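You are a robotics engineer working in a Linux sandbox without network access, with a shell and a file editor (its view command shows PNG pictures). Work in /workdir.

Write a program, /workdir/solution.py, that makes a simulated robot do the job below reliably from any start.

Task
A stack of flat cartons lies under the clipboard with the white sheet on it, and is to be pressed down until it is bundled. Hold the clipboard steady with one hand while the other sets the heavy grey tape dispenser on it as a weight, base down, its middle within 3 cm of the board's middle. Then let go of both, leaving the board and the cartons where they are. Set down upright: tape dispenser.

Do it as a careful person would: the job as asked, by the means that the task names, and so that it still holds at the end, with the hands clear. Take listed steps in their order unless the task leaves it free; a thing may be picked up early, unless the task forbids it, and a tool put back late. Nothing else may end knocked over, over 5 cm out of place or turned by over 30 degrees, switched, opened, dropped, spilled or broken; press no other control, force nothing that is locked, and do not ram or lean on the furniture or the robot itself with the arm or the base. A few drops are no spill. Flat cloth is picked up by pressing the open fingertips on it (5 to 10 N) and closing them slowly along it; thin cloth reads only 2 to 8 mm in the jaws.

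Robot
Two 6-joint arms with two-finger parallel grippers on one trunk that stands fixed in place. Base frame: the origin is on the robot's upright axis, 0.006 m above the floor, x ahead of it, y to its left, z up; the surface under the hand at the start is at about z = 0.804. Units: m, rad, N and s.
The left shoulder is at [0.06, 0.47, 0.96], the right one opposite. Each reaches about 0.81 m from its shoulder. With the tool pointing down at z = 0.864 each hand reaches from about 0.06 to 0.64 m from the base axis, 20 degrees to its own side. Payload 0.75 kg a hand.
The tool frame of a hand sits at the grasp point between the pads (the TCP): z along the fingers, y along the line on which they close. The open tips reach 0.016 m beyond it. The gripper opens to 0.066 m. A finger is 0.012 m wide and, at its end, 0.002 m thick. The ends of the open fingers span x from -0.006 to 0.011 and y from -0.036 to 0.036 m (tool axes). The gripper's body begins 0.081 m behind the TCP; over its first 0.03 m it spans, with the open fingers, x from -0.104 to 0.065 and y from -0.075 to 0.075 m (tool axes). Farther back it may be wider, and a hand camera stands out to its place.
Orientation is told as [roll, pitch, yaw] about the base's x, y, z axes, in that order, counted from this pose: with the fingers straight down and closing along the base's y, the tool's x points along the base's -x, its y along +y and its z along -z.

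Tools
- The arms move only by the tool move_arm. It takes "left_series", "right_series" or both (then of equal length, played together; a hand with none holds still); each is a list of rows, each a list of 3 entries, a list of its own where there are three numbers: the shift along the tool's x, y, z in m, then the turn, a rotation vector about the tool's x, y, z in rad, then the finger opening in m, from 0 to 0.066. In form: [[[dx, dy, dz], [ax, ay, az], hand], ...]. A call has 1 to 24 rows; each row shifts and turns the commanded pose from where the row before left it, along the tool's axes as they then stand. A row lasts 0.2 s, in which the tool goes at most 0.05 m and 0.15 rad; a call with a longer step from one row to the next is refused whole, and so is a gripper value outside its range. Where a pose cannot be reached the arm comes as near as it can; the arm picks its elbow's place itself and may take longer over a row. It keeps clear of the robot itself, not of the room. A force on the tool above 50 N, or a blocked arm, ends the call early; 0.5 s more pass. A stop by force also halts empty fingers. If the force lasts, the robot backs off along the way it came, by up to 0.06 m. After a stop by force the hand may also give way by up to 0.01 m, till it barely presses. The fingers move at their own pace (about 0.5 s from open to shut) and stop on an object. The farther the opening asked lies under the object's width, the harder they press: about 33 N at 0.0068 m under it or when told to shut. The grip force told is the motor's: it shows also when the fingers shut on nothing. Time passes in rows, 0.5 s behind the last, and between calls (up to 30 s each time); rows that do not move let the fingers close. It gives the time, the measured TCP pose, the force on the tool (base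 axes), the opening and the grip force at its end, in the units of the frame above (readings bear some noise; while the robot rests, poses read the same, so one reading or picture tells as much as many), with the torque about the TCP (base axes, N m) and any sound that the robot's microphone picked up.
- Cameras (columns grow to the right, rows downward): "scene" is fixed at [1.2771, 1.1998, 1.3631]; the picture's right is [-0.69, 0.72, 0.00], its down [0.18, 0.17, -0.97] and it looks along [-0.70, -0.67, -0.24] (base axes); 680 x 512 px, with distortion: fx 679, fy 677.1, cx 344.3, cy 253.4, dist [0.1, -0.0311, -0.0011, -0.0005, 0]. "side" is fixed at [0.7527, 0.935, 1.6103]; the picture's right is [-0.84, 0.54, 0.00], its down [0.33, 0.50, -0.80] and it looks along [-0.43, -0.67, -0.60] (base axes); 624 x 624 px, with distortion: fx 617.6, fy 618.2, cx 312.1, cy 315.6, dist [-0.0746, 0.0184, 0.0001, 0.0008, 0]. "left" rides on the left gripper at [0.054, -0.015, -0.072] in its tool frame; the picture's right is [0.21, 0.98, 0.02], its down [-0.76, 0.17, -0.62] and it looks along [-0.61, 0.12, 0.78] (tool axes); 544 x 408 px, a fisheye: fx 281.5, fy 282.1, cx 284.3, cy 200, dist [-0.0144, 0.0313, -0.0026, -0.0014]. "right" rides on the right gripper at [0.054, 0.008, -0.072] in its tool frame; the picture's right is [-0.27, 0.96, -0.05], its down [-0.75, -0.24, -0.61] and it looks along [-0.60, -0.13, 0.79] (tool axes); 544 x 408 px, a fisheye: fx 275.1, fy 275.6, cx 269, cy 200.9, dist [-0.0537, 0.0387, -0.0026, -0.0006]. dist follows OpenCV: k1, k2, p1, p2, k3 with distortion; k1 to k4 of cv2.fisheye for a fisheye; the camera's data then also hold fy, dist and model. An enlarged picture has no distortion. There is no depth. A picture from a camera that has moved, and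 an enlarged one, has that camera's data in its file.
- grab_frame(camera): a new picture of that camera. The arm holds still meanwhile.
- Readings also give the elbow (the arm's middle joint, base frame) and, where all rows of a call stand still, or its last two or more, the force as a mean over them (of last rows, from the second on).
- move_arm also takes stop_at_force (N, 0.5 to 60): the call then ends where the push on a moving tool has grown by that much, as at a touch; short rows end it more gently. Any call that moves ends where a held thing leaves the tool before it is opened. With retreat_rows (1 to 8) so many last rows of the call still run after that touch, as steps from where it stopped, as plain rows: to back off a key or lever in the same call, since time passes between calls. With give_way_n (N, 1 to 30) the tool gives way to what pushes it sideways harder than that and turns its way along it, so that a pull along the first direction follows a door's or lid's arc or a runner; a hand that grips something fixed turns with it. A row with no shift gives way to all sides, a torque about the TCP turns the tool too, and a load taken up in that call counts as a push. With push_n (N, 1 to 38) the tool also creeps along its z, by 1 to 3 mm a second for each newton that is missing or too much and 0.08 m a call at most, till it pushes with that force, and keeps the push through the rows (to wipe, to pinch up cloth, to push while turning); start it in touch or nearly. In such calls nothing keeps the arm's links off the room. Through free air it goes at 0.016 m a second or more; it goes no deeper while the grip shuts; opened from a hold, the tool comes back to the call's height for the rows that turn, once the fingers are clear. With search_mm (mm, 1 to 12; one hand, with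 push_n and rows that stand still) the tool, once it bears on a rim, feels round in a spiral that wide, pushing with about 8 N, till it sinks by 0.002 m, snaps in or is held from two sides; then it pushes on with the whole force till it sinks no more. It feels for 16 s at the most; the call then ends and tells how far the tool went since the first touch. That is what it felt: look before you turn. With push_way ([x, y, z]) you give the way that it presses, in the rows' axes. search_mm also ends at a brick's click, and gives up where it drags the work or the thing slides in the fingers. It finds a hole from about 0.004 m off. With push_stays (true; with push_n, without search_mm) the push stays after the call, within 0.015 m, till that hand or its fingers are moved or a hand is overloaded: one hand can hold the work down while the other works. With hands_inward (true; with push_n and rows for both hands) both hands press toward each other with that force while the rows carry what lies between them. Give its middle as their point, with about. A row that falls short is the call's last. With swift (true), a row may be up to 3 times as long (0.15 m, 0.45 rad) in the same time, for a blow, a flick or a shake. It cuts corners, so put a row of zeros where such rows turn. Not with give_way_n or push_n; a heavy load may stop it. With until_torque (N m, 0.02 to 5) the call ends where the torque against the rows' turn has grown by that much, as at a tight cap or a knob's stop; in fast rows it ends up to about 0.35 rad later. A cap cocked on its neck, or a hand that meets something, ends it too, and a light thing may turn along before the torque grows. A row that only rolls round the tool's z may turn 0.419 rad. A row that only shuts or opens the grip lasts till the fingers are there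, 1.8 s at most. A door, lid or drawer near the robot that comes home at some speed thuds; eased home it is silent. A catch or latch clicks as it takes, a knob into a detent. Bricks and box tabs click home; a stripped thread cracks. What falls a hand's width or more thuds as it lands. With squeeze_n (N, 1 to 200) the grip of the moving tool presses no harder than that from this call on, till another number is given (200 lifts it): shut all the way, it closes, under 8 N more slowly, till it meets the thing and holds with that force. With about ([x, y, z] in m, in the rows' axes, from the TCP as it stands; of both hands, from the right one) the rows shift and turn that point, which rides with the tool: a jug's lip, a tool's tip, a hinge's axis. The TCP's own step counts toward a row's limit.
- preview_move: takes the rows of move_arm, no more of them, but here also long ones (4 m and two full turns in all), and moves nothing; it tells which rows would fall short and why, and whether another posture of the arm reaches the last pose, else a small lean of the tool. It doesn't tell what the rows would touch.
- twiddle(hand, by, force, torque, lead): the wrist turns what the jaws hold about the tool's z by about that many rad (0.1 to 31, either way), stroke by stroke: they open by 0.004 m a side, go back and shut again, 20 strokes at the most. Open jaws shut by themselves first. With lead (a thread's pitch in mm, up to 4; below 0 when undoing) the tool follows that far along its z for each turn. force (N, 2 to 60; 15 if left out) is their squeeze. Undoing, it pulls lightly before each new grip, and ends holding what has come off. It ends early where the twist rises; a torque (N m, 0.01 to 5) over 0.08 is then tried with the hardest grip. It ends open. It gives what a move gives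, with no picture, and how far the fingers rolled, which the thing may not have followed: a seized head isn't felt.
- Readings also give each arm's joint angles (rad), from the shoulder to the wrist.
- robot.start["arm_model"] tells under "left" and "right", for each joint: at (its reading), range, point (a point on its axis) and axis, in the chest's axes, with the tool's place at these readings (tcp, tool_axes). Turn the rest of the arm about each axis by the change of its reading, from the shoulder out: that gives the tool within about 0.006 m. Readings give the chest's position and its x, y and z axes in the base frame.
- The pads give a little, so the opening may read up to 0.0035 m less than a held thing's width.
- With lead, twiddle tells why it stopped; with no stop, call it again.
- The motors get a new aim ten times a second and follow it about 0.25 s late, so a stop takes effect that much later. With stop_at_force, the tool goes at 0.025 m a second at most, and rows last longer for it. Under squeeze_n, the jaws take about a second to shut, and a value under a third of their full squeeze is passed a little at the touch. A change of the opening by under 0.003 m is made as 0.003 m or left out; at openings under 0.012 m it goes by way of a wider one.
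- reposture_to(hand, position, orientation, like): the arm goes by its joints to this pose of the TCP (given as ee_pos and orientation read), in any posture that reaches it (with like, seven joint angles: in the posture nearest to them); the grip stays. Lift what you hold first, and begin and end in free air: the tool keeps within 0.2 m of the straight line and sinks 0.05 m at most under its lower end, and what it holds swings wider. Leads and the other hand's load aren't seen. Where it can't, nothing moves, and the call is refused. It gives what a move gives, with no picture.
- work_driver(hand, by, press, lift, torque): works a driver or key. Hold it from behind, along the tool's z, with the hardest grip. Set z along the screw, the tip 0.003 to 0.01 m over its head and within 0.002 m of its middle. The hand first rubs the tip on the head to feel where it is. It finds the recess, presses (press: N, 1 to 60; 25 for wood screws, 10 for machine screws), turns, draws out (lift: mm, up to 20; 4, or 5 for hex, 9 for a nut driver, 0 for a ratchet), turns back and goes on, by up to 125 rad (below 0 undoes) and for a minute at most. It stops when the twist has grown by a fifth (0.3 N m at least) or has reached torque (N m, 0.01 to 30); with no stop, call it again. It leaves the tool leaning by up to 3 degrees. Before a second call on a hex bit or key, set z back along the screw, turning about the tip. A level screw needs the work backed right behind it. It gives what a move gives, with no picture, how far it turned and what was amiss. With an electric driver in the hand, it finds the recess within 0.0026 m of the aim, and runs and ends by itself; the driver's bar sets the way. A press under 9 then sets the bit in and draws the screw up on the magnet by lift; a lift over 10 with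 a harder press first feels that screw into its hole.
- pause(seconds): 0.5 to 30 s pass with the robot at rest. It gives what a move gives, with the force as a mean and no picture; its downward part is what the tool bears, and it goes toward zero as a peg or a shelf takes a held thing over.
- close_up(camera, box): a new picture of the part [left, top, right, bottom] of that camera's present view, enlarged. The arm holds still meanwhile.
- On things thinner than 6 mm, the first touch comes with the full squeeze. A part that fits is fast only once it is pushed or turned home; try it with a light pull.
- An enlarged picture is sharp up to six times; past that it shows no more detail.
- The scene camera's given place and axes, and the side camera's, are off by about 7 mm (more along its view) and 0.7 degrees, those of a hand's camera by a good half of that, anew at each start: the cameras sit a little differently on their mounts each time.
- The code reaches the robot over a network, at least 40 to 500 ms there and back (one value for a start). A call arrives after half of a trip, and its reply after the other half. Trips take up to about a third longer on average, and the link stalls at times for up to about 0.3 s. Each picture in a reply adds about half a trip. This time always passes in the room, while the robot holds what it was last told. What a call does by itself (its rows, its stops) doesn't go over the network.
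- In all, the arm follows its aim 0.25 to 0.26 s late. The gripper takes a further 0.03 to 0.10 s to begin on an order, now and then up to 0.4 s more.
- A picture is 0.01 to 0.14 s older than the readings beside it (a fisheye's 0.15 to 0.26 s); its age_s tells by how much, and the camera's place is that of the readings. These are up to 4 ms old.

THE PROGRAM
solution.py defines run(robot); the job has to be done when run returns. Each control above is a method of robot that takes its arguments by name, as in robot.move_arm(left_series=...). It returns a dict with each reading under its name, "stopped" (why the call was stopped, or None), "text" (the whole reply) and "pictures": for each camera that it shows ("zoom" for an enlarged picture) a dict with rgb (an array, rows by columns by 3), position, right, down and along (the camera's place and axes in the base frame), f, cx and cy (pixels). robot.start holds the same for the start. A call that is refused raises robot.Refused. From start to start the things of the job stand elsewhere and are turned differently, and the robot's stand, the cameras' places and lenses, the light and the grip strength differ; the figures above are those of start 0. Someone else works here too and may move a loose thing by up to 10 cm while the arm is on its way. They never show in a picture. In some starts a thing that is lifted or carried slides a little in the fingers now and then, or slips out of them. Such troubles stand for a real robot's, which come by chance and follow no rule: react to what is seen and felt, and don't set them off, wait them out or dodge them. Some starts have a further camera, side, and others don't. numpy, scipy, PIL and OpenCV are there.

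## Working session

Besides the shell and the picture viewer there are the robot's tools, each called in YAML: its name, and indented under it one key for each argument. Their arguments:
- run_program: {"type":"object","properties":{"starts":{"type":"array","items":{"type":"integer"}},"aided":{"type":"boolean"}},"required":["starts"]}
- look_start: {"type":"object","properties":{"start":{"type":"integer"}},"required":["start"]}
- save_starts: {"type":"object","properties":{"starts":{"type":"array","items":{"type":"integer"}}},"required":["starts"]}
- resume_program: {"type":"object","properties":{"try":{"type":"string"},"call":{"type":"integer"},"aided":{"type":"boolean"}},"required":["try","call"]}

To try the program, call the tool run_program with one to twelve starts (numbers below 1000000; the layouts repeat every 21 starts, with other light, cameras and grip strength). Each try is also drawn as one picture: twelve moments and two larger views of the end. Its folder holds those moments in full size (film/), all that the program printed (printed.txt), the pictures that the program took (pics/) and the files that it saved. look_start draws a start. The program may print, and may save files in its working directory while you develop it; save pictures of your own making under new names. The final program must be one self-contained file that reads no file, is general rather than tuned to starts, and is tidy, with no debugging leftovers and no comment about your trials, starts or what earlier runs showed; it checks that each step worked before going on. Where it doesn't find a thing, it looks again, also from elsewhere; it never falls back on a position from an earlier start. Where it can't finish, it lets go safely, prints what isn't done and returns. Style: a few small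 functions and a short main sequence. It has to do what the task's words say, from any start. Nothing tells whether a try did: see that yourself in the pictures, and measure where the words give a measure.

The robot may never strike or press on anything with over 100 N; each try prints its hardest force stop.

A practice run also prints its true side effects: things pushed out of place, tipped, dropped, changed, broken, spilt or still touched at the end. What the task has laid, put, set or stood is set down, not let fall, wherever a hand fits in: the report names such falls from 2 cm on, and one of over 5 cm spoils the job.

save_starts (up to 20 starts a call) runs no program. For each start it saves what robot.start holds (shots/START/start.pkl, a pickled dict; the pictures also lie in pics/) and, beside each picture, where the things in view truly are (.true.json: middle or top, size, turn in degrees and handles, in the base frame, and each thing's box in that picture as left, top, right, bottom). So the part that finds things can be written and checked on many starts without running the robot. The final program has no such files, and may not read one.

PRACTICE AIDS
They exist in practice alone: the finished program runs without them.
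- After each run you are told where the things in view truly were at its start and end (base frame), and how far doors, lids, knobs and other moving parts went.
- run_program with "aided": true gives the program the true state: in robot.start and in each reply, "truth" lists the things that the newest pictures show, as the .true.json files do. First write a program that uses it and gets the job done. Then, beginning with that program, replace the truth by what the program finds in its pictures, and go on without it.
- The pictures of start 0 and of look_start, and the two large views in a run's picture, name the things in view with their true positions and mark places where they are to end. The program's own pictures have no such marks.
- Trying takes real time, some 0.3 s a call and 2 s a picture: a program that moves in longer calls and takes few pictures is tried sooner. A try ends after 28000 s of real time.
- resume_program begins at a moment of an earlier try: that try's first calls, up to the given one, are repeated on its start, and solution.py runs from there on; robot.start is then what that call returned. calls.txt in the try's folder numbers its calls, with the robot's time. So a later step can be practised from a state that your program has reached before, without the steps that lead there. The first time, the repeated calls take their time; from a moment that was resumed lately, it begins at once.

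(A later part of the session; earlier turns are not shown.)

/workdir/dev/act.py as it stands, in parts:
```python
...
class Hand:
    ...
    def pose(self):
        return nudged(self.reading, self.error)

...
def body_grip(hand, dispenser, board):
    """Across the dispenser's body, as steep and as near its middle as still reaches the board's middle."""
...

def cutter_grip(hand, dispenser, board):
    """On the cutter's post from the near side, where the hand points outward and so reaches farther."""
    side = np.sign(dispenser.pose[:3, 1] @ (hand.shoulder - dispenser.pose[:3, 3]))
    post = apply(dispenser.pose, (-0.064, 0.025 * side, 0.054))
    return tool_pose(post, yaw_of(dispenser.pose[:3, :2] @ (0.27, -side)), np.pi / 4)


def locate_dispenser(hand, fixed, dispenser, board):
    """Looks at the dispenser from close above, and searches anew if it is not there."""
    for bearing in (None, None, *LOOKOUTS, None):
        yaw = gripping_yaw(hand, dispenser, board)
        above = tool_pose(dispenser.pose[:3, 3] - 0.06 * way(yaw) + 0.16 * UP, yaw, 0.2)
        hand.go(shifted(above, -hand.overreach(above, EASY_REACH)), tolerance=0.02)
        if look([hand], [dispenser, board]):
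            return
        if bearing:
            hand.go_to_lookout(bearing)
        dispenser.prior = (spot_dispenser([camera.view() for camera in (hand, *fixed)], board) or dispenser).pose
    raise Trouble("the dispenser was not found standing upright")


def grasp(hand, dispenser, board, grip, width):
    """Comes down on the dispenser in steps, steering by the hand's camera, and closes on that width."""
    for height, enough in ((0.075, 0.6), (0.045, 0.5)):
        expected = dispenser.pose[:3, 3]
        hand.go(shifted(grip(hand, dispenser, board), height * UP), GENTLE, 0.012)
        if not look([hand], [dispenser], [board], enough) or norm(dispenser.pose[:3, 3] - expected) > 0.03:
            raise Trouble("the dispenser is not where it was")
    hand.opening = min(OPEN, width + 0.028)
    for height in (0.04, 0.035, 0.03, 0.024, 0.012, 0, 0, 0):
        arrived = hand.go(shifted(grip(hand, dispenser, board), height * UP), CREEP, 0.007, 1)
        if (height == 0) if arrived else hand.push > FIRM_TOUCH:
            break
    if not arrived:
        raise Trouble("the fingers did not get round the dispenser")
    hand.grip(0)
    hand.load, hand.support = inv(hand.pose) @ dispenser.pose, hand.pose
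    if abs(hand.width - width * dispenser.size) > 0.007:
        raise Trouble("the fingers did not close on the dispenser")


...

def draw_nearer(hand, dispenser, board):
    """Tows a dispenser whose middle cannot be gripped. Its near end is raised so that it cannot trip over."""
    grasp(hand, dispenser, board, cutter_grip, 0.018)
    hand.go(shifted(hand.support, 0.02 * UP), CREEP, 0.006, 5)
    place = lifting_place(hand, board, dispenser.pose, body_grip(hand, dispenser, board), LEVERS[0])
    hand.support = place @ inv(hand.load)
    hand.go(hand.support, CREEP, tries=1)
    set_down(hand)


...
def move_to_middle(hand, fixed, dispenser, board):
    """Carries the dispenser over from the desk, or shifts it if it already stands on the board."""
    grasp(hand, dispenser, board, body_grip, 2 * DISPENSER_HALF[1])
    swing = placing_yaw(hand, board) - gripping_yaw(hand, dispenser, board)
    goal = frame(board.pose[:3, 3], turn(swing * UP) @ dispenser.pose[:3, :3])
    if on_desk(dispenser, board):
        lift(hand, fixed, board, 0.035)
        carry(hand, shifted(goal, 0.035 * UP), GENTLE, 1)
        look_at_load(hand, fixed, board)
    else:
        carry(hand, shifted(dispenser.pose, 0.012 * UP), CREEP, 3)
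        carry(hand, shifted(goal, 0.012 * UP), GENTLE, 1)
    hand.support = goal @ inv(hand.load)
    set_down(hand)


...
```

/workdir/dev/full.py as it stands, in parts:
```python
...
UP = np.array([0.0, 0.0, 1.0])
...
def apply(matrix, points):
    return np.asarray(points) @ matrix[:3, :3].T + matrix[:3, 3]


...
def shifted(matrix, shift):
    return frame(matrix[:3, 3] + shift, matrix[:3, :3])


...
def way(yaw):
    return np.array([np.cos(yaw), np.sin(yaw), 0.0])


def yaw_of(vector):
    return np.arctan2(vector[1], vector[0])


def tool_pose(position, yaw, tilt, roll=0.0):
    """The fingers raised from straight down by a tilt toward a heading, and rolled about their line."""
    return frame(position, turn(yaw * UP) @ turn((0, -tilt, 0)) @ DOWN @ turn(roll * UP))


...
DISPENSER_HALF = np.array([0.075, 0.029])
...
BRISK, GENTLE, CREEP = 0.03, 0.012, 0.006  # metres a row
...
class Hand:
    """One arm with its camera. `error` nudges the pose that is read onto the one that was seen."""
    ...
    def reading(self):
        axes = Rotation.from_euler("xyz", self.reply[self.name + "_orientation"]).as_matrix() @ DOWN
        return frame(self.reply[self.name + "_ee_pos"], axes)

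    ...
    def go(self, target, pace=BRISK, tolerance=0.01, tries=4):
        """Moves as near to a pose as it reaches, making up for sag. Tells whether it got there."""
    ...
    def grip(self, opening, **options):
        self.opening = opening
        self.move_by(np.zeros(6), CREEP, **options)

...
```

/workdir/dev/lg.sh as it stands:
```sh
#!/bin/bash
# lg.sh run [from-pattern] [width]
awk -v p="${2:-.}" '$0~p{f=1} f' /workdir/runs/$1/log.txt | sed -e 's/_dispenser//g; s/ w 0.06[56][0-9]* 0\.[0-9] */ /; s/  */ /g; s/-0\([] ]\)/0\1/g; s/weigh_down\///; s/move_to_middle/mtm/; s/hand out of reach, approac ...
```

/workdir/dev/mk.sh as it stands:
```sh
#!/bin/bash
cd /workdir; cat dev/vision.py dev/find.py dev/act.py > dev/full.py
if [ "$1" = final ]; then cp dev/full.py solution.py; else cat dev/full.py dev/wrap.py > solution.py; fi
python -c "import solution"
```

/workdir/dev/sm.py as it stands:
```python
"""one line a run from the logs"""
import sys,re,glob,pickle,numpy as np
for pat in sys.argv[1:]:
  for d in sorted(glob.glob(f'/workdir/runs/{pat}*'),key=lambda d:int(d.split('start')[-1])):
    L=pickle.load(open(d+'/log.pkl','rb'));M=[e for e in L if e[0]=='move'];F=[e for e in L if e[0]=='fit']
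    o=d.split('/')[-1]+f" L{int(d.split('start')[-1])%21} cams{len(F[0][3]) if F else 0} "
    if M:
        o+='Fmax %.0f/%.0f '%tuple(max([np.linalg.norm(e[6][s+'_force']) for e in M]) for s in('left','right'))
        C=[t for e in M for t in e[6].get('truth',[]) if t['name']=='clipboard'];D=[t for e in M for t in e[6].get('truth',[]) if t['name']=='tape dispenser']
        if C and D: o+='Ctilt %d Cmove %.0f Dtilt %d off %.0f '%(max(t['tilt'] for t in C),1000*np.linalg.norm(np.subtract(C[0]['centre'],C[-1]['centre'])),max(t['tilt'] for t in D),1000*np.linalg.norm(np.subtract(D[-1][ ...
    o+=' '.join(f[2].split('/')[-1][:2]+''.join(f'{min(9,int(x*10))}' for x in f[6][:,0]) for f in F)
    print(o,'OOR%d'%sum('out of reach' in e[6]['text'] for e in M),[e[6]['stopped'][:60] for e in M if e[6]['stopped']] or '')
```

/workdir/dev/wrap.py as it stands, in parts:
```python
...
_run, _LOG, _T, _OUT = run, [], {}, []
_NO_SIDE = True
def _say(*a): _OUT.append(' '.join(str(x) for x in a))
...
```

run_program:
  starts: [24,25,28,31,37,40]
  aided: true

```text
start 24: the program ran to its end; ended at 143 s after 58 calls; force stops 0; side effects: none; picture: runs/022_start24/film.png
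truly, at the start (base frame, m): tape dispenser middle [0.502, 0.246, 0.737], turned -83.0 degrees; clipboard middle [0.451, -0.073, 0.795], turned 178.0 degrees; puzzle box middle [0.451, -0.073, 0.736], turned 178.0 degrees; left mouse button middle [0.451, -0.307, 0.723], slid to -0.0 (shut 0.0, open 0.001); mouse wheel middle [0.455, -0.32, 0.724], turned to 0.0 degrees (shut 0.0, open 360.0); computer mouse middle [0.431, -0.322, 0.72], turned -86.0 degrees; right mouse button middle [0.453, -0.334, 0.723], slid to -0.0 (shut 0.0, open 0.001); blue screen cloth middle [0.332, 0.339, 0.707], its own corners [[0.408, 0.41, 0.707], [0.265, 0.414, 0.706], [0.261, 0.272, 0.706], [0.402, 0.268, 0.706]], 100% lying open; second binder clip lever middle [0.394, -0.44, 0.725], turned to -0.0 degrees (shut 0.0, open 38.0)
truly, at the end (base frame, m): tape dispenser middle [0.444, -0.081, 0.824], turned -55.0 degrees; clipboard middle [0.451, -0.073, 0.795], turned 178.0 degrees; computer mouse middle [0.431, -0.322, 0.72], turned -86.0 degrees; left mouse button middle [0.451, -0.307, 0.723], slid to -0.0 (shut 0.0, open 0.001); mouse wheel middle [0.455, -0.32, 0.724], turned to 0.0 degrees (shut 0.0, open 360.0); right mouse button middle [0.453, -0.334, 0.723], slid to -0.0 (shut 0.0, open 0.001); second binder clip lever middle [0.394, -0.44, 0.725], turned to -0.0 degrees (shut 0.0, open 38.0); binder clip middle [0.394, -0.434, 0.716], turned 4.0 degrees; puzzle box middle [0.451, -0.073, 0.736], turned 178.0 degrees; black dish middle [0.412, -0.44, 0.723], turned 178.0 degrees; first binder clip lever middle [0.432, -0.44, 0.725], turned to -0.0 degrees (shut 0.0, open 38.0); keyboard esc key middle [0.16, -0.381, 0.643], slid to -0.0 (shut 0.0, open 0.003);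 keyboard tick key middle [0.136, -0.379, 0.641], slid to -0.0 (shut 0.0, open 0.003); keyboard f one key middle [0.157, -0.416, 0.643], slid to -0.0 (shut 0.0, open 0.003); keyboard one key middle [0.135, -0.397, 0.641], slid to -0.0 (shut 0.0, open 0.003); keyboard f two key middle [0.155, -0.434, 0.643], slid to -0.0 (shut 0.0, open 0.003)
truly, parts that move: left mouse button slides from 0 (shut) to 1 (open) mm: -0 at the start, -0 to -0 on the way, -0 at the end; mouse wheel turns from 0 (shut) to 360 (open) degrees: 0 at the start, 0 to 0 on the way, 0 at the end; right mouse button slides from 0 (shut) to 1 (open) mm: -0 at the start, -0 to -0 on the way, -0 at the end; second binder clip lever turns from 0 (shut) to 38 (open) degrees: -0 at the start, -0 to -0 on the way, -0 at the end; first binder clip lever turns from 0 (shut) to 38 (open) degrees: -0 at the start, -0 to -0 on the way, -0 at the end; keyboard esc key slides from 0 (shut) to 3 (open) mm: -0 at the start, -0 to -0 on the way, -0 at the end; keyboard tick key slides from 0 (shut) to 3 (open) mm: -0 at the start, -0 to -0 on the way, -0 at the end; keyboard f one key slides from 0 (shut) to 3 (open) mm: -0 at the start, -0 to -0 on the way, -0 at the end
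Done: the dispenser stands 12 mm from the board's middle.

start 25: the program ran to its end; ended at 125 s after 57 calls; force stops 0; side effects: none; picture: runs/022_start25/film.png
truly, at the start (base frame, m): tape dispenser middle [0.518, 0.33, 0.736], turned -85.0 degrees; clipboard middle [0.496, -0.032, 0.796], turned -180.0 degrees; puzzle box middle [0.496, -0.032, 0.735], turned -180.0 degrees; left mouse button middle [0.507, -0.269, 0.722], slid to -0.0 (shut 0.0, open 0.001); computer mouse middle [0.487, -0.285, 0.719], turned -84.0 degrees; mouse wheel middle [0.512, -0.282, 0.724], turned to 0.0 degrees (shut 0.0, open 360.0); right mouse button middle [0.51, -0.296, 0.722], slid to -0.0 (shut 0.0, open 0.001); blue screen cloth middle [0.356, 0.379, 0.706], its own corners [[0.43, 0.455, 0.706], [0.285, 0.453, 0.705], [0.287, 0.309, 0.705], [0.431, 0.311, 0.705]], 100% lying open; second binder clip lever middle [0.456, -0.406, 0.725], turned to -0.0 degrees (shut 0.0, open 38.0); binder clip middle [0.455, -0.401, 0.715], turned 6.0 degrees; black dish middle [0.474, -0.405, 0.723], turned -180.0 degrees; first binder clip lever middle [0.494, -0.404, 0.725], turned to -0.0 degrees (shut 0.0, open 38.0)
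truly, at the end (base frame, m): tape dispenser middle [0.498, -0.039, 0.825], turned -50.0 degrees; clipboard middle [0.496, -0.032, 0.796], turned -180.0 degrees; computer mouse middle [0.487, -0.285, 0.719], turned -84.0 degrees; left mouse button middle [0.507, -0.269, 0.722], slid to -0.0 (shut 0.0, open 0.001); mouse wheel middle [0.512, -0.282, 0.724], turned to 0.0 degrees (shut 0.0, open 360.0); right mouse button middle [0.51, -0.296, 0.722], slid to -0.0 (shut 0.0, open 0.001); puzzle box middle [0.496, -0.032, 0.735], turned -180.0 degrees; second binder clip lever middle [0.456, -0.406, 0.725], turned to -0.0 degrees (shut 0.0, open 38.0); binder clip middle [0.455, -0.401, 0.715], turned 6.0 degrees; black dish middle [0.474, -0.405, 0.723], turned -180.0 degrees; first binder clip lever middle [0.494, -0.404, 0.725], turned to -0.0 degrees (shut 0.0, open 38.0); binder clip middle [0.495, -0.41, 0.715], turned -172.0 degrees; keyboard esc key middle [0.216, -0.358, 0.641], slid to -0.0 (shut 0.0, open 0.003); keyboard tick key middle [0.192, -0.357, 0.639], slid to -0.0 (shut 0.0, open 0.003); keyboard f one key middle [0.214, -0.393, 0.641], slid to -0.0 (shut 0.0, open 0.003); keyboard one key middle [0.191, -0.375, 0.639], slid to -0.0 (shut 0.0, open 0.003)
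truly, parts that move: left mouse button slides from 0 (shut) to 1 (open) mm: -0 at the start, -0 to -0 on the way, -0 at the end; mouse wheel turns from 0 (shut) to 360 (open) degrees: 0 at the start, 0 to 0 on the way, 0 at the end; right mouse button slides from 0 (shut) to 1 (open) mm: -0 at the start, -0 to -0 on the way, -0 at the end; second binder clip lever turns from 0 (shut) to 38 (open) degrees: -0 at the start, -0 to -0 on the way, -0 at the end; first binder clip lever turns from 0 (shut) to 38 (open) degrees: -0 at the start, -0 to -0 on the way, -0 at the end; keyboard esc key slides from 0 (shut) to 3 (open) mm: -0 at the start, -0 to -0 on the way, -0 at the end; keyboard tick key slides from 0 (shut) to 3 (open) mm: -0 at the start, -0 to -0 on the way, -0 at the end; keyboard f one key slides from 0 (shut) to 3 (open) mm: -0 at the start, -0 to -0 on the way, -0 at the end
Done: the dispenser stands 7 mm from the board's middle.

start 28: the program ran to its end; ended at 140 s after 60 calls; force stops 0; side effects: none; picture: runs/022_start28/film.png
truly, at the start (base frame, m): tape dispenser middle [0.456, 0.188, 0.746], turned -94.0 degrees; clipboard middle [0.508, -0.08, 0.806], turned 176.0 degrees; puzzle box middle [0.508, -0.08, 0.745], turned 176.0 degrees; left mouse button middle [0.502, -0.321, 0.731], slid to -0.0 (shut 0.0, open 0.001); computer mouse middle [0.48, -0.336, 0.728], turned -88.0 degrees; mouse wheel middle [0.506, -0.335, 0.733], turned to 0.0 degrees (shut 0.0, open 360.0); right mouse button middle [0.503, -0.349, 0.731], slid to -0.0 (shut 0.0, open 0.001); second binder clip lever middle [0.44, -0.455, 0.734], turned to -0.0 degrees (shut 0.0, open 38.0); binder clip middle [0.439, -0.45, 0.724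], turned 2.0 degrees; black dish middle [0.459, -0.456, 0.732], turned 176.0 degrees; first binder clip lever middle [0.479, -0.457, 0.734], turned to -0.0 degrees (shut 0.0, open 38.0); binder clip middle [0.479, -0.462, 0.724], turned -176.0 degrees; blue screen cloth middle [0.398, 0.345, 0.714], its own corners [[0.478, 0.416, 0.715], [0.331, 0.425, 0.714], [0.322, 0.279, 0.714], [0.468, 0.271, 0.714]], 100% lying open; keyboard esc key middle [0.201, -0.389, 0.649], slid to -0.0 (shut 0.0, open 0.003)
truly, at the end (base frame, m): tape dispenser middle [0.509, -0.084, 0.835], turned -49.0 degrees; clipboard middle [0.51, -0.081, 0.806], turned 176.0 degrees; computer mouse middle [0.48, -0.336, 0.728], turned -88.0 degrees; left mouse button middle [0.502, -0.321, 0.731], slid to -0.0 (shut 0.0, open 0.001); mouse wheel middle [0.506, -0.335, 0.733], turned to 0.0 degrees (shut 0.0, open 360.0); right mouse button middle [0.503, -0.349, 0.731], slid to -0.0 (shut 0.0, open 0.001); puzzle box middle [0.509, -0.081, 0.745], turned 176.0 degrees; second binder clip lever middle [0.44, -0.455, 0.734], turned to -0.0 degrees (shut 0.0, open 38.0); binder clip middle [0.439, -0.45, 0.724], turned 2.0 degrees; black dish middle [0.459, -0.456, 0.732], turned 176.0 degrees; first binder clip lever middle [0.479, -0.457, 0.734], turned to -0.0 degrees (shut 0.0, open 38.0); binder clip middle [0.479, -0.462, 0.724], turned -176.0 degrees; keyboard esc key middle [0.201, -0.389, 0.649], slid to -0.0 (shut 0.0, open 0.003); keyboard tick key middle [0.177, -0.386, 0.647], slid to -0.0 (shut 0.0, open 0.003); keyboard f one key middle [0.197, -0.425, 0.649], slid to -0.0 (shut 0.0, open 0.003); keyboard one key middle [0.175, -0.404, 0.647], slid to -0.0 (shut 0.0, open 0.003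)
truly, parts that move: left mouse button slides from 0 (shut) to 1 (open) mm: -0 at the start, -0 to -0 on the way, -0 at the end; mouse wheel turns from 0 (shut) to 360 (open) degrees: 0 at the start, 0 to 0 on the way, 0 at the end; right mouse button slides from 0 (shut) to 1 (open) mm: -0 at the start, -0 to -0 on the way, -0 at the end; second binder clip lever turns from 0 (shut) to 38 (open) degrees: -0 at the start, -0 to -0 on the way, -0 at the end; first binder clip lever turns from 0 (shut) to 38 (open) degrees: -0 at the start, -0 to -0 on the way, -0 at the end; keyboard esc key slides from 0 (shut) to 3 (open) mm: -0 at the start, -0 to -0 on the way, -0 at the end; keyboard tick key slides from 0 (shut) to 3 (open) mm: -0 at the start, -0 to -0 on the way, -0 at the end; keyboard f one key slides from 0 (shut) to 3 (open) mm: -0 at the start, -0 to -0 on the way, -0 at the end
Done: the dispenser stands 4 mm from the board's middle.

start 31: the program ran to its end; ended at 121 s after 53 calls; force stops 0; side effects: none; picture: runs/022_start31/film.png
truly, at the start (base frame, m): tape dispenser middle [0.375, 0.253, 0.722], turned -86.0 degrees; clipboard middle [0.487, 0.004, 0.781], turned -176.0 degrees; puzzle box middle [0.487, 0.004, 0.721], turned -176.0 degrees; left mouse button middle [0.513, -0.228, 0.708], slid to -0.0 (shut 0.0, open 0.001); computer mouse middle [0.494, -0.245, 0.705], turned -80.0 degrees; mouse wheel middle [0.518, -0.241, 0.71], turned to 0.0 degrees (shut 0.0, open 360.0); blue screen cloth middle [0.325, 0.399, 0.692], its own corners [[0.392, 0.478, 0.692], [0.25, 0.466, 0.692], [0.261, 0.325, 0.692], [0.402, 0.336, 0.691]], 100% lying open; right mouse button middle [0.518, -0.255, 0.709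], slid to -0.0 (shut 0.0, open 0.001); telephone flash key middle [0.55, 0.473, 0.722], slid to -0.0 (shut 0.0, open 0.002); second binder clip lever middle [0.471, -0.366, 0.711], turned to -0.0 degrees (shut 0.0, open 38.0); binder clip middle [0.47, -0.361, 0.701], turned 10.0 degrees; telephone hash key middle [0.577, 0.47, 0.722], slid to -0.0 (shut 0.0, open 0.002); black dish middle [0.489, -0.364, 0.709], turned -176.0 degrees; telephone redial key middle [0.548, 0.502, 0.722], slid to -0.0 (shut 0.0, open 0.002); coiled handset cord middle [0.413, 0.534, 0.702]; telephone number nine key middle [0.595, 0.472, 0.722], slid to -0.0 (shut 0.0, open 0.002)
truly, at the end (base frame, m): tape dispenser middle [0.49, 0.007, 0.81], turned -48.0 degrees; clipboard middle [0.488, 0.003, 0.781], turned -176.0 degrees; computer mouse middle [0.494, -0.245, 0.705], turned -80.0 degrees; left mouse button middle [0.513, -0.228, 0.708], slid to -0.0 (shut 0.0, open 0.001); mouse wheel middle [0.518, -0.241, 0.71], turned to 0.0 degrees (shut 0.0, open 360.0); right mouse button middle [0.518, -0.255, 0.709], slid to -0.0 (shut 0.0, open 0.001); puzzle box middle [0.487, 0.004, 0.721], turned -176.0 degrees; second binder clip lever middle [0.471, -0.366, 0.711], turned to -0.0 degrees (shut 0.0, open 38.0); binder clip middle [0.47, -0.361, 0.701], turned 10.0 degrees; black dish middle [0.489, -0.364, 0.709], turned -176.0 degrees; first binder clip lever middle [0.508, -0.362, 0.711], turned to -0.0 degrees (shut 0.0, open 38.0); keyboard esc key middle [0.232, -0.333, 0.629], slid to -0.0 (shut 0.0, open 0.003); keyboard tick key middle [0.209, -0.334, 0.627], slid to -0.0 (shut 0.0, open 0.003); keyboard f one key middle [0.233, -0.369, 0.629], slid to -0.0 (shut 0.0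, open 0.003); keyboard one key middle [0.209, -0.352, 0.627], slid to -0.0 (shut 0.0, open 0.003); keyboard tab key middle [0.191, -0.339, 0.626], slid to -0.0 (shut 0.0, open 0.003)
truly, parts that move: left mouse button slides from 0 (shut) to 1 (open) mm: -0 at the start, -0 to -0 on the way, -0 at the end; mouse wheel turns from 0 (shut) to 360 (open) degrees: 0 at the start, 0 to 0 on the way, 0 at the end; right mouse button slides from 0 (shut) to 1 (open) mm: -0 at the start, -0 to -0 on the way, -0 at the end; telephone flash key slides from 0 (shut) to 2 (open) mm: -0 at the start, -0 to -0 on the way, -0 at the end; second binder clip lever turns from 0 (shut) to 38 (open) degrees: -0 at the start, -0 to -0 on the way, -0 at the end; telephone hash key slides from 0 (shut) to 2 (open) mm: -0 at the start, -0 to -0 on the way, -0 at the end; telephone redial key slides from 0 (shut) to 2 (open) mm: -0 at the start, -0 to -0 on the way, -0 at the end; telephone number nine key slides from 0 (shut) to 2 (open) mm: -0 at the start, -0 to -0 on the way, -0 at the end
Done: the dispenser stands 3 mm from the board's middle.

start 37: the program ran to its end; ended at 243 s after 111 calls; force stops 0; side effects: none; picture: runs/022_start37/film.png
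truly, at the start (base frame, m): tape dispenser middle [0.662, 0.179, 0.825], turned -91.0 degrees; clipboard middle [0.546, -0.051, 0.891], turned 175.0 degrees; computer mouse middle [0.455, -0.316, 0.806], turned -111.0 degrees; left mouse button middle [0.483, -0.31, 0.81], slid to -0.0 (shut 0.0, open 0.001); puzzle box middle [0.546, -0.051, 0.824], turned 175.0 degrees; mouse wheel middle [0.481, -0.326, 0.811], turned to 0.0 degrees (shut 0.0, open 360.0); right mouse button middle [0.473, -0.339, 0.81], slid to -0.0 (shut 0.0, open 0.001); coiled handset cord middle [0.556, 0.55, 0.802]; blue screen cloth middle [0.435, 0.415, 0.791], its own corners [[0.524, 0.491, 0.792], [0.364, 0.503, 0.791], [0.351, 0.344, 0.791], [0.509, 0.332, 0.791]], 100% lying open; keyboard esc key middle [0.204, -0.381, 0.72], slid to -0.0 (shut 0.0, open 0.004); black dish middle [0.484, -0.46, 0.81], turned 175.0 degrees; keyboard tick key middle [0.178, -0.378, 0.718], slid to -0.0 (shut 0.0, open 0.004); first binder clip lever middle [0.506, -0.461, 0.812], turned to -0.0 degrees (shut 0.0, open 38.0); keyboard tab key middle [0.158, -0.38, 0.717], slid to -0.0 (shut 0.0, open 0.004); keyboard one key middle [0.176, -0.397, 0.718], slid to -0.0 (shut 0.0, open 0.004)
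truly, at the end (base frame, m): tape dispenser middle [0.548, -0.05, 0.923], turned -47.0 degrees; clipboard middle [0.546, -0.051, 0.891], turned 176.0 degrees; computer mouse middle [0.455, -0.316, 0.806], turned -111.0 degrees; left mouse button middle [0.483, -0.31, 0.81], slid to -0.0 (shut 0.0, open 0.001); mouse wheel middle [0.481, -0.326, 0.811], turned to 0.0 degrees (shut 0.0, open 360.0); right mouse button middle [0.473, -0.339, 0.81], slid to -0.0 (shut 0.0, open 0.001); puzzle box middle [0.546, -0.052, 0.824], turned 175.0 degrees; second binder clip lever middle [0.463, -0.459, 0.812], turned to -0.0 degrees (shut 0.0, open 38.0); binder clip middle [0.463, -0.453, 0.802], turned 1.0 degrees; black dish middle [0.484, -0.46, 0.81], turned 175.0 degrees; first binder clip lever middle [0.506, -0.461, 0.812], turned to -0.0 degrees (shut 0.0, open 38.0); binder clip middle [0.506, -0.467, 0.802], turned -177.0 degrees; keyboard esc key middle [0.204, -0.381, 0.72], slid to -0.0 (shut 0.0, open 0.004); keyboard tick key middle [0.178, -0.378, 0.718], slid to -0.0 (shut 0.0, open 0.004); keyboard f one key middle [0.199, -0.42, 0.72], slid to -0.0 (shut 0.0, open 0.004); keyboard one key middle [0.176, -0.397, 0.718], slid to -0.0 (shut 0.0, open 0.004)
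truly, parts that move: left mouse button slides from 0 (shut) to 1 (open) mm: -0 at the start, -0 to -0 on the way, -0 at the end; mouse wheel turns from 0 (shut) to 360 (open) degrees: 0 at the start, 0 to 0 on the way, 0 at the end; right mouse button slides from 0 (shut) to 1 (open) mm: -0 at the start, -0 to -0 on the way, -0 at the end; keyboard esc key slides from 0 (shut) to 4 (open) mm: -0 at the start, -0 to -0 on the way, -0 at the end; keyboard tick key slides from 0 (shut) to 4 (open) mm: -0 at the start, -0 to -0 on the way, -0 at the end; first binder clip lever turns from 0 (shut) to 38 (open) degrees: -0 at the start, -0 to -0 on the way, -0 at the end; keyboard tab key slides from 0 (shut) to 4 (open) mm: -0 at the start, -0 to -0 on the way, -0 at the end; keyboard one key slides from 0 (shut) to 4 (open) mm: -0 at the start, -0 to -0 on the way, -0 at the end
Starting over: the dispenser is not where it was
Done: the dispenser stands 1 mm from the board's middle.

start 40: the program ran to its end; ended at 624 s after 287 calls; force stops 0; side effects: none; picture: runs/022_start40/film.png
truly, at the start (base frame, m): tape dispenser middle [0.596, 0.143, 0.754], turned -107.0 degrees; clipboard middle [0.522, -0.073, 0.814], turned 177.0 degrees; puzzle box middle [0.522, -0.073, 0.753], turned 177.0 degrees; blue screen cloth middle [0.409, 0.35, 0.723], its own corners [[0.488, 0.421, 0.723], [0.342, 0.428, 0.722], [0.334, 0.283, 0.722], [0.479, 0.276, 0.722]], 100% lying open; computer mouse middle [0.525, -0.327, 0.737], turned -121.0 degrees; left mouse button middle [0.551, -0.326, 0.74], slid to -0.0 (shut 0.0, open 0.001); mouse wheel middle [0.546, -0.34, 0.741], turned to 0.0 degrees (shut 0.0, open 360.0); right mouse button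 middle [0.536, -0.35, 0.74], slid to -0.0 (shut 0.0, open 0.001); second binder clip lever middle [0.456, -0.446, 0.742], turned to -0.0 degrees (shut 0.0, open 38.0); binder clip middle [0.456, -0.441, 0.732], turned 3.0 degrees; red jar lid middle [0.652, -0.364, 0.813], turned 79.0 degrees; black dish middle [0.475, -0.447, 0.74], turned 177.0 degrees
truly, at the end (base frame, m): tape dispenser middle [0.529, -0.072, 0.843], turned -51.0 degrees; clipboard middle [0.523, -0.074, 0.814], turned 176.0 degrees; computer mouse middle [0.525, -0.327, 0.737], turned -121.0 degrees; right mouse button middle [0.536, -0.35, 0.74], slid to -0.0 (shut 0.0, open 0.001); left mouse button middle [0.551, -0.326, 0.74], slid to -0.0 (shut 0.0, open 0.001); mouse wheel middle [0.546, -0.34, 0.741], turned to 0.0 degrees (shut 0.0, open 360.0); puzzle box middle [0.522, -0.075, 0.753], turned 176.0 degrees; second binder clip lever middle [0.456, -0.446, 0.742], turned to -0.0 degrees (shut 0.0, open 38.0); binder clip middle [0.456, -0.441, 0.732], turned 3.0 degrees; black dish middle [0.475, -0.447, 0.74], turned 177.0 degrees; first binder clip lever middle [0.495, -0.447, 0.742], turned to -0.0 degrees (shut 0.0, open 38.0); binder clip middle [0.496, -0.453, 0.732], turned -175.0 degrees; red jar lid middle [0.652, -0.364, 0.813], turned 79.0 degrees; white jar middle [0.652, -0.364, 0.77], turned 79.0 degrees; keyboard esc key middle [0.218, -0.382, 0.658], slid to -0.0 (shut 0.0, open 0.003); keyboard tick key middle [0.195, -0.379, 0.656], slid to -0.0 (shut 0.0, open 0.003)
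truly, parts that move: left mouse button slides from 0 (shut) to 1 (open) mm: -0 at the start, -0 to -0 on the way, -0 at the end; mouse wheel turns from 0 (shut) to 360 (open) degrees: 0 at the start, 0 to 0 on the way, 0 at the end; right mouse button slides from 0 (shut) to 1 (open) mm: -0 at the start, -0 to -0 on the way, -0 at the end; second binder clip lever turns from 0 (shut) to 38 (open) degrees: -0 at the start, -0 to -0 on the way, -0 at the end; first binder clip lever turns from 0 (shut) to 38 (open) degrees: -0 at the start, -0 to -0 on the way, -0 at the end; keyboard esc key slides from 0 (shut) to 3 (open) mm: -0 at the start, -0 to -0 on the way, -0 at the end; keyboard tick key slides from 0 (shut) to 3 (open) mm: -0 at the start, -0 to -0 on the way, -0 at the end; keyboard f one key slides from 0 (shut) to 3 (open) mm: -0 at the start, -0 to -0 on the way, -0 at the end
Starting over: stopped in row 7 (left hand): the held thing left the tool; the commanded pose is now the measured one
Starting over: stopped in row 6 (left hand): the held thing left the tool; the commanded pose is now the measured one
Starting over: stopped in row 5 (left hand): the held thing left the tool; the commanded pose is now the measured one
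Starting over: the fingers did not close on the dispenser
Starting over: stopped in row 6 (left hand): the held thing left the tool; the commanded pose is now the measured one
Starting over: the fingers did not close on the dispenser
Starting over: the fingers did not close on the dispenser
Starting over: stopped in row 7 (left hand): the held thing left the tool; the commanded pose is now the measured one
Done: the dispenser stands 6 mm from the board's middle.
```

```bash
cd /workdir && for r in 022_start37 022_start40; do dev/lg.sh $r 'draw_nearer' 260 | grep  'draw_nearer by\|nearer/grasp/grip\|nearer/set' | sed 's/stopped in row//;s/(left hand)//;s/miss\[[^]]*\]\[[^]]*\]//;s/draw_nearer/dn/;s/ C\[.*//' | head -36; done; python dev/sm.py 022 | cut -c1-170
```

```text
48 114s l dn/grasp/grip by [0 0 0] at [577.5 198.1 849.1] lag [1 4 -4] F [3 -1 6] w 0.0182 28.9 T[618 118 825] y-94.0 t0
49 116s l dn by [0 0 20] at [573.3 199.3 849.5]  lag [-4 5 -24] F [2 2 -5] w 0.0182 28.9 T[613 119 825] y-94.0 t0
50 118s l dn by [4 -1 20] at [572.6 199.2 850.5]  lag [-9 7 -43] F [4 -2 -13] w 0.0182 28.6 T[612 119 826] y-94.0 t0
51 120s l dn by [5 -1 19] at [576.8 197.9 865.0]  lag [-9 6 -47] F [6 -1 -13] w 0.0182 28.5 T[613 118 834] y-97.0 t7
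53 130s l dn by [-57 87 -16] at [524.3 279.8 866.1]  lag [-5 1 -30] F [15 -9 -13] w 0.0168 29.0 T[577 210 835] y-82.0 t12
54 131s l dn/set_down by [-4 5 -7] at [518.6 285.0 862.1] lag [-6 1 -27] F [9 -7 -11] w 0.0168 28.8 T[573 215 833] y-80.0 t13
55 132s l dn/set_down by [1 0 -7] at [521.3 286.0 863.0] lag [-5 1 -19] F [9 -8 -5] w 0.0168 29.4 T[574 216 833] y-82.0 t12
56 134s l dn/set_down by [-1 -1 -7] at [520.2 286.0 861.8] lag [-4 2 -13] F [-2 3 -2] w 0.0168 29.6 T[573 216 832] y-81.0 t13
57 135s l dn/set_down by [0 -1 -7] at [520.2 286.2 860.3] lag [-4 3 -7] F [-12 7 2] w 0.0168 29.4 T[573 216 832] y-81.0 t12
58 136s l dn/set_down by [0 -1 -7] at [520.6 286.9 857.3] lag [-3 5 -3] F [-16 11 6] w 0.0168 28.9 T[573 216 830] y-82.0 t10
59 137s l dn/set_down by [0 0 -7] at [520.7 287.0 849.4] lag [-3 5 -4] F [-11 7 8] w 0.0171 29.3 T[572 215 825] y-85.0 t0
60 138s l dn/set_down by [0 0 -7] at [522.2 285.9 848.6] lag [-2 4 2] F [-13 8 12] w 0.0171 28.7 T[573 214 825] y-85.0 t0
61 140s l n/dn/set_down/loosen/grip by [0 0 0] at [521.8 286.4 848.5] lag [-2 4 2] F [-4 4 -1] w 0.0311 0.0 
29 73s l dn/grasp/grip by [0 0 0] at [591.7 192.0 774.1] lag [-2 -4 3] F [-10 4 12] w 0.0159 32.9 T[596 141 754] y-107.0 t0
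30 75s l dn by [0 0 20] at [590.6 195.6 773.0]  lag [0 0 0] F [-2 0 1] w 0.0 22.5  7 : the held thing left the tool;  T[596 135 754] y-107.0 t0
53 125s l dn/grasp/grip by [0 0 0] at [591.0 185.9 771.8] lag [-2 -1 6] F [-10 1 11] w 0.0153 32.8 T[596 134 754] y-107.0 t0
54 127s l dn by [0 0 20] at [590.3 190.8 769.0]  lag [0 0 0] F [-2 0 2] w 0.0 25.9  6 : the held thing left the tool;  T[597 128 754] y-107.0 t0
77 176s l dn/grasp/grip by [0 0 0] at [591.9 183.7 772.9] lag [2 4 5] F [-13 6 8] w 0.0156 33.2 T[595 123 754] y-106.0 t0
78 178s l dn by [0 0 20] at [586.2 183.3 769.1]  lag [0 0 0] F [-1 0 1] w 0.0 23.6  5 : the held thing left the tool;  T[596 116 754] y-106.0 t0
102 229s l dn/grasp/grip by [0 0 0] at [587.4 172.0 768.8] lag [1 1 7] F [-12 8 7] w 0.0 22.7 T[594 105 754] y-105.0 t0
126 281s l dn/grasp/grip by [0 0 0] at [592.3 166.6 773.0] lag [3 5 6] F [-10 10 10] w 0.0161 33.1 T[593 101 754] y-105.0 t0
127 283s l dn by [0 0 20] at [590.8 168.6 772.6]  lag [2 7 -14] F [13 -8 -12] w 0.0161 32.9 T[592 101 754] y-104.0 t0
128 285s l dn by [2 -2 20] at [589.7 162.0 791.7]  lag [0 0 0] F [-3 2 0] w 0.0 25.3  6 : the held thing left the tool;  T[592 92 754] y-105.0 t0
152 337s l dn/grasp/grip by [0 0 0] at [586.1 151.1 769.9] lag [2 1 7] F [-8 5 6] w 0.0 25.4 T[591 80 754] y-104.0 t0
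176 389s l dn/grasp/grip by [0 0 0] at [585.7 140.5 771.0] lag [2 3 6] F [-7 6 8] w 0.0 25.6 T[590 70 754] y-103.0 t0
197 436s l dn/grasp/grip by [0 0 0] at [589.6 133.1 771.9] lag [5 5 8] F [-2 3 6] w 0.016 32.5 T[589 66 754] y-103.0 t0
198 438s l dn by [0 0 20] at [584.0 131.3 769.6]  lag [0 0 0] F [0 2 0] w 0.0 24.5  7 : the held thing left the tool;  T[590 60 754] y-103.0 t0
219 485s l dn/grasp/grip by [0 0 0] at [591.6 123.3 774.1] lag [2 3 6] F [-6 7 8] w 0.0166 32.9 T[588 58 754] y-104.0 t0
220 487s l dn by [0 0 20] at [589.1 124.3 773.0]  lag [0 4 -15] F [12 -8 -14] w 0.0164 33.3 T[585 58 754] y-106.0 t0
221 489s l dn by [2 -1 21] at [585.5 125.8 779.7]  lag [-6 7 -29] F [17 -13 -18] w 0.016 33.2 T[578 61 757] y-109.0 t3
222 491s l dn by [6 -3 14] at [588.2 124.1 786.7]  lag [-10 8 -37] F [7 -4 -17] w 0.0156 32.7 T[573 60 762] y-115.0 t10
223 492s l dn by [3 -1 7] at [589.1 123.4 792.2]  lag [-12 8 -39] F [3 -2 -16] w 0.0155 32.5 T[572 61 764] y-115.0 t22
226 504s l dn by [-65 98 -18] at [531.3 213.4 795.8]  lag [-5 0 -17] F [13 -10 -15] w 0.0153 33.0 T[542 156 761] y-88.0 t18
227 506s l dn/set_down by [-7 8 -7] at [524.4 219.8 792.7] lag [-4 -2 -13] F [11 -10 -15] w 0.0153 33.4 T[537 163 759] y-88.0 t12
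228 507s l dn/set_down by [0 2 -7] at [525.1 220.6 792.8] lag [-3 -3 -6] F [3 -5 -7] w 0.0153 32.9 T[537 164 759] y-88.0 t12
229 508s l dn/set_down by [-1 1 -7] at [525.3 220.9 793.1] lag [-2 -4 1] F [0 1 0] w 0.0153 32.5 
230 510s l dn/set_down by [-1 1 -7] at [524.8 221.0 792.7] lag [-1 -4 8] F [-13 7 7] w 0.0153 33.2 T[537 164 759] y-88.0 t11
231 511s l dn/set_down by [-1 1 -7] at [523.5 222.1 785.0] lag [-1 -4 7] F [-11 2 8] w 0.0153 33.0 T[535 165 754] y-90.0 t0
232 512s l dn/set_down by [0 -1 -7] at [526.3 220.9 784.6] lag [1 -4 14] F [-17 10 18] w 0.0153 33.0 T[537 164 754] y-90.0 t0
233 513s l n/dn/set_down/loosen/grip by [0 0 0] at [525.1 223.5 777.1] lag [0 -2 6] F [-9 7 8] w 0.0294 0.1 T[538 164 754] y-90.0 t0
022_start24 L3 cams3 Fmax 32/17 Ctilt 1 Cmove 0 Dtilt 9 off 11 su999 pi99 pi9 lo8 gr9 gr9 lo8 lo7 lo8 8 OOR0 
022_start25 L4 cams3 Fmax 33/17 Ctilt 1 Cmove 0 Dtilt 7 off 7 su999 pi99 pi9 lo8 gr9 gr9 lo9 lo7 lo8 8 OOR0 
022_start28 L7 cams5 Fmax 35/17 Ctilt 1 Cmove 2 Dtilt 12 off 3 su99999 pi99 pi9 lo9 gr9 gr8 lo7 lo7 lo7 7 OOR0 
022_start31 L10 cams3 Fmax 28/20 Ctilt 1 Cmove 1 Dtilt 7 off 4 su999 pi99 pi9 lo9 gr9 gr9 lo8 lo7 lo8 8 OOR0 
022_start37 L16 cams5 Fmax 35/20 Ctilt 0 Cmove 0 Dtilt 13 off 2 su99909 pi99 pi9 lo8 gr4 lo5 lo8 gr8 gr8 lo9 gr8 gr9 lo6 lo7 lo8 8 OOR0 
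022_start40 L19 cams3 Fmax 40/18 Ctilt 1 Cmove 1 Dtilt 22 off 6 su999 pi99 pi9 lo8 gr8 gr8 lo8 gr8 gr8 lo8 gr8 gr8 lo8 gr9 gr7 lo8 gr9 gr8 lo7 gr9 gr8 lo7 gr9 gr8 lo7 gr8
```

```bash
cd /workdir && cat dev/full.py > solution.py && cat >> solution.py <<'E'

def run(robot):
    from PIL import Image
    h = Hand.__new__(Hand); h.robot, h.name, h.reply, h.error = robot, 'left', robot.start, np.zeros(6)
    h.shoulder = np.array([0.06, 0.47, 0.96]); h.command, h.opening, h.stops = h.reading, 0, 0
    ims = []
    def say(w):
        t = [t for t in h.reply.get('truth', []) if t['name'] == 'tape dispenser']
        print(w, np.round(h.reading[:3, 3] * 1000), h.reply['left_force'], h.width, t and (t[0]['centre'], t[0]['yaw'], t[0]['tilt']))
    def pic(): ims.append((255 * (robot.grab_frame(camera='left')['pictures']['left']['rgb'][:300, 70:470] / 255.) ** .6).astype('uint8'))
    say('start'); pic()
    out = way(yaw_of(h.reading[:3, 2])); p = h.reading
    for d in (0.008, 0.016):
        h.grip(0.046); h.go(shifted(p, d * out), CREEP, 0.002, 3); say('in'); h.grip(0); say('shut'); pic()
    Image.fromarray(np.hstack(ims)).save('x.png')
    h.go(shifted(h.reading, 0.02 * UP), CREEP, 0.006, 5); say('lifted')
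E
```

```text
(no output)
```

resume_program:
  try: "022_start40"
  call: 29
  aided: true

```text
start 40: the program ran to its end; ended at 92 s after 15 calls; force stops 0; side effects: tape dispenser is still touched; clipboard is still touched; picture: runs/023_start40/film.png
truly, at the start (base frame, m): tape dispenser middle [0.596, 0.143, 0.754], turned -107.0 degrees; clipboard middle [0.522, -0.073, 0.814], turned 177.0 degrees; puzzle box middle [0.522, -0.073, 0.753], turned 177.0 degrees; blue screen cloth middle [0.409, 0.35, 0.723], its own corners [[0.488, 0.421, 0.723], [0.342, 0.428, 0.722], [0.334, 0.283, 0.722], [0.479, 0.276, 0.722]], 100% lying open; computer mouse middle [0.525, -0.327, 0.737], turned -121.0 degrees; left mouse button middle [0.551, -0.326, 0.74], slid to -0.0 (shut 0.0, open 0.001); mouse wheel middle [0.546, -0.34, 0.741], turned to 0.0 degrees (shut 0.0, open 360.0); right mouse button middle [0.536, -0.35, 0.74], slid to -0.0 (shut 0.0, open 0.001); second binder clip lever middle [0.456, -0.446, 0.742], turned to -0.0 degrees (shut 0.0, open 38.0); binder clip middle [0.456, -0.441, 0.732], turned 3.0 degrees; red jar lid middle [0.652, -0.364, 0.813], turned 79.0 degrees; black dish middle [0.475, -0.447, 0.74], turned 177.0 degrees
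truly, at the end (base frame, m): tape dispenser middle [0.581, 0.131, 0.764], turned -119.0 degrees; clipboard middle [0.522, -0.073, 0.814], turned 177.0 degrees; playing card pack middle [0.522, -0.073, 0.796], turned 177.0 degrees; computer mouse middle [0.525, -0.327, 0.737], turned -121.0 degrees; puzzle box middle [0.522, -0.073, 0.753], turned 177.0 degrees; left mouse button middle [0.551, -0.326, 0.74], slid to -0.0 (shut 0.0, open 0.001); mouse wheel middle [0.546, -0.34, 0.741], turned to 0.0 degrees (shut 0.0, open 360.0); right mouse button middle [0.536, -0.35, 0.74], slid to -0.0 (shut 0.0, open 0.001); telephone flash key middle [0.648, 0.395, 0.753], slid to -0.0 (shut 0.0, open 0.002); telephone hash key middle [0.674, 0.389, 0.753], slid to -0.0 (shut 0.0, open 0.002); telephone number nine key middle [0.693, 0.388, 0.753], slid to -0.0 (shut 0.0, open 0.002); telephone number six key middle [0.712, 0.387, 0.753], slid to -0.0 (shut 0.0, open 0.002); telephone number zero key middle [0.675, 0.409, 0.753], slid to -0.0 (shut 0.0, open 0.002); telephone number three key middle [0.731, 0.386, 0.753], slid to -0.0 (shut 0.0, open 0.002); telephone number eight key middle [0.694, 0.407, 0.753], slid to -0.0 (shut 0.0, open 0.002); telephone redial key middle [0.65, 0.425, 0.753], slid to -0.0 (shut 0.0, open 0.002)
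truly, parts that move: left mouse button slides from 0 (shut) to 1 (open) mm: -0 at the start, -0 to -0 on the way, -0 at the end; mouse wheel turns from 0 (shut) to 360 (open) degrees: 0 at the start, 0 to 0 on the way, 0 at the end; right mouse button slides from 0 (shut) to 1 (open) mm: -0 at the start, -0 to -0 on the way, -0 at the end; second binder clip lever turns from 0 (shut) to 38 (open) degrees: -0 at the start, -0 to -0 on the way, -0 at the end; first binder clip lever turns from 0 (shut) to 38 (open) degrees: -0 at the start, -0 to -0 on the way, -0 at the end; keyboard esc key slides from 0 (shut) to 3 (open) mm: -0 at the start, -0 to -0 on the way, -0 at the end; keyboard tick key slides from 0 (shut) to 3 (open) mm: -0 at the start, -0 to -0 on the way, -0 at the end; keyboard f one key slides from 0 (shut) to 3 (open) mm: -0 at the start, -0 to -0 on the way, -0 at the end
start [588. 198. 771.] [-9.9, 4.1, 11.2] 0.0159 ([0.596, 0.141, 0.754], -107.0, 0)
in [596. 195. 772.] [-11.6, 4.0, 10.2] 0.0459 ([0.596, 0.141, 0.754], -107.0, 0)
shut [597. 195. 772.] [-6.0, 1.7, 7.9] 0.016 ([0.587, 0.137, 0.754], -114.0, 0)
in [601. 191. 770.] [-15.6, 4.7, 10.3] 0.0459 ([0.587, 0.137, 0.754], -114.0, 0)
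shut [601. 190. 768.] [-8.6, 1.8, 7.5] 0.0157 ([0.586, 0.133, 0.754], -117.0, 0)
lifted [598. 190. 777.] [17.7, -8.7, -33.0] 0.0153 ([0.581, 0.131, 0.764], -119.0, 1)
```

View /workdir/runs/023_start40/x.png

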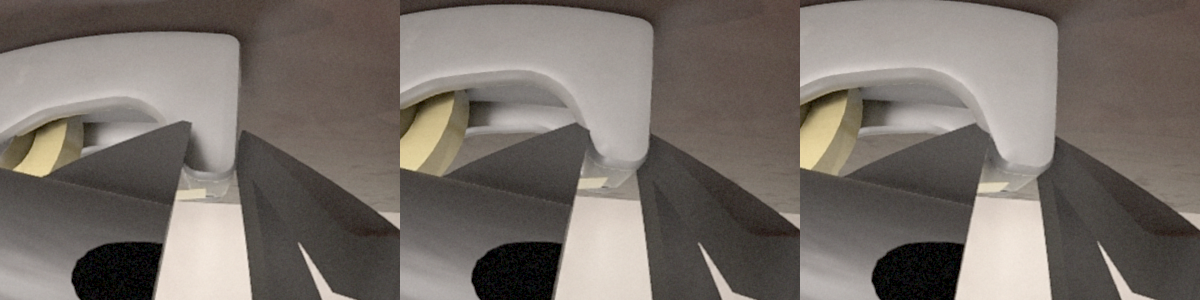

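```bash
cd /workdir && python - <<'E'
s=open('dev/act.py').read()
def rep(a,b,n=1):
    global s
    assert s.count(a)==n,a
    s=s.replace(a,b)
def cut(a,b,new):
    global s
    i=s.index(a); j=s.index(b); s=s[:i]+new+s[j:]
cut('def cutter_grip','def locate_dispenser','''def cutter_grip(hand, dispenser):
    """On the cutter's post from the near side, where the hand points outward and so reaches farther."""
    side = np.sign(dispenser.pose[:3, 1] @ (hand.shoulder - dispenser.pose[:3, 3]))
    post = apply(dispenser.pose, (-0.064, 0.016 * side, 0.054))
    return tool_pose(post, yaw_of(dispenser.pose[:3, :2] @ (0.14, -side)), np.pi / 4)


''')
rep('def grasp(hand, dispenser, board, grip, width):','def grasp(hand, dispenser, board, grip, width, approach=UP):')
rep('shifted(grip(hand, dispenser, board), height * UP)','shifted(grip(), height * approach)',2)
rep('grasp(hand, dispenser, board, body_grip, 2 * DISPENSER_HALF[1])','grasp(hand, dispenser, board, lambda: body_grip(hand, dispenser, board), 2 * DISPENSER_HALF[1])')
rep('''Its near end is raised so that it cannot trip over."""
    grasp(hand, dispenser, board, cutter_grip, 0.018)
    hand.go(shifted(hand.support, 0.02 * UP), CREEP, 0.006, 5)
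''','''The hand bears its near end so that it cannot trip over."""
    slant = UP - 0.7 * way(yaw_of(cutter_grip(hand, dispenser)[:3, 2]))
    grasp(hand, dispenser, board, lambda: cutter_grip(hand, dispenser), 0.017, slant)
    hand.go(shifted(hand.support, 0.04 * UP), CREEP, tries=1)
''')
open('dev/act.py','w').write(s)
E
sed -i 's/^_NO_SIDE = True/_NO_SIDE = False/' dev/wrap.py; dev/mk.sh
cat > dev/dn.sh <<'E'
for r in "$@"; do echo $r; /workdir/dev/lg.sh $r 'draw_nearer' 260 | grep  'draw_nearer by\|nearer/grasp/grip\|nearer/set_down/' | sed 's/stopped in row//;s/(left hand)//;s/miss\[[^]]*\]\[[^]]*\]//;s/draw_nearer/dn/;s/ C\[.*//' | head -24; done
E
chmod +x dev/dn.sh
```

```text
(no output)
```

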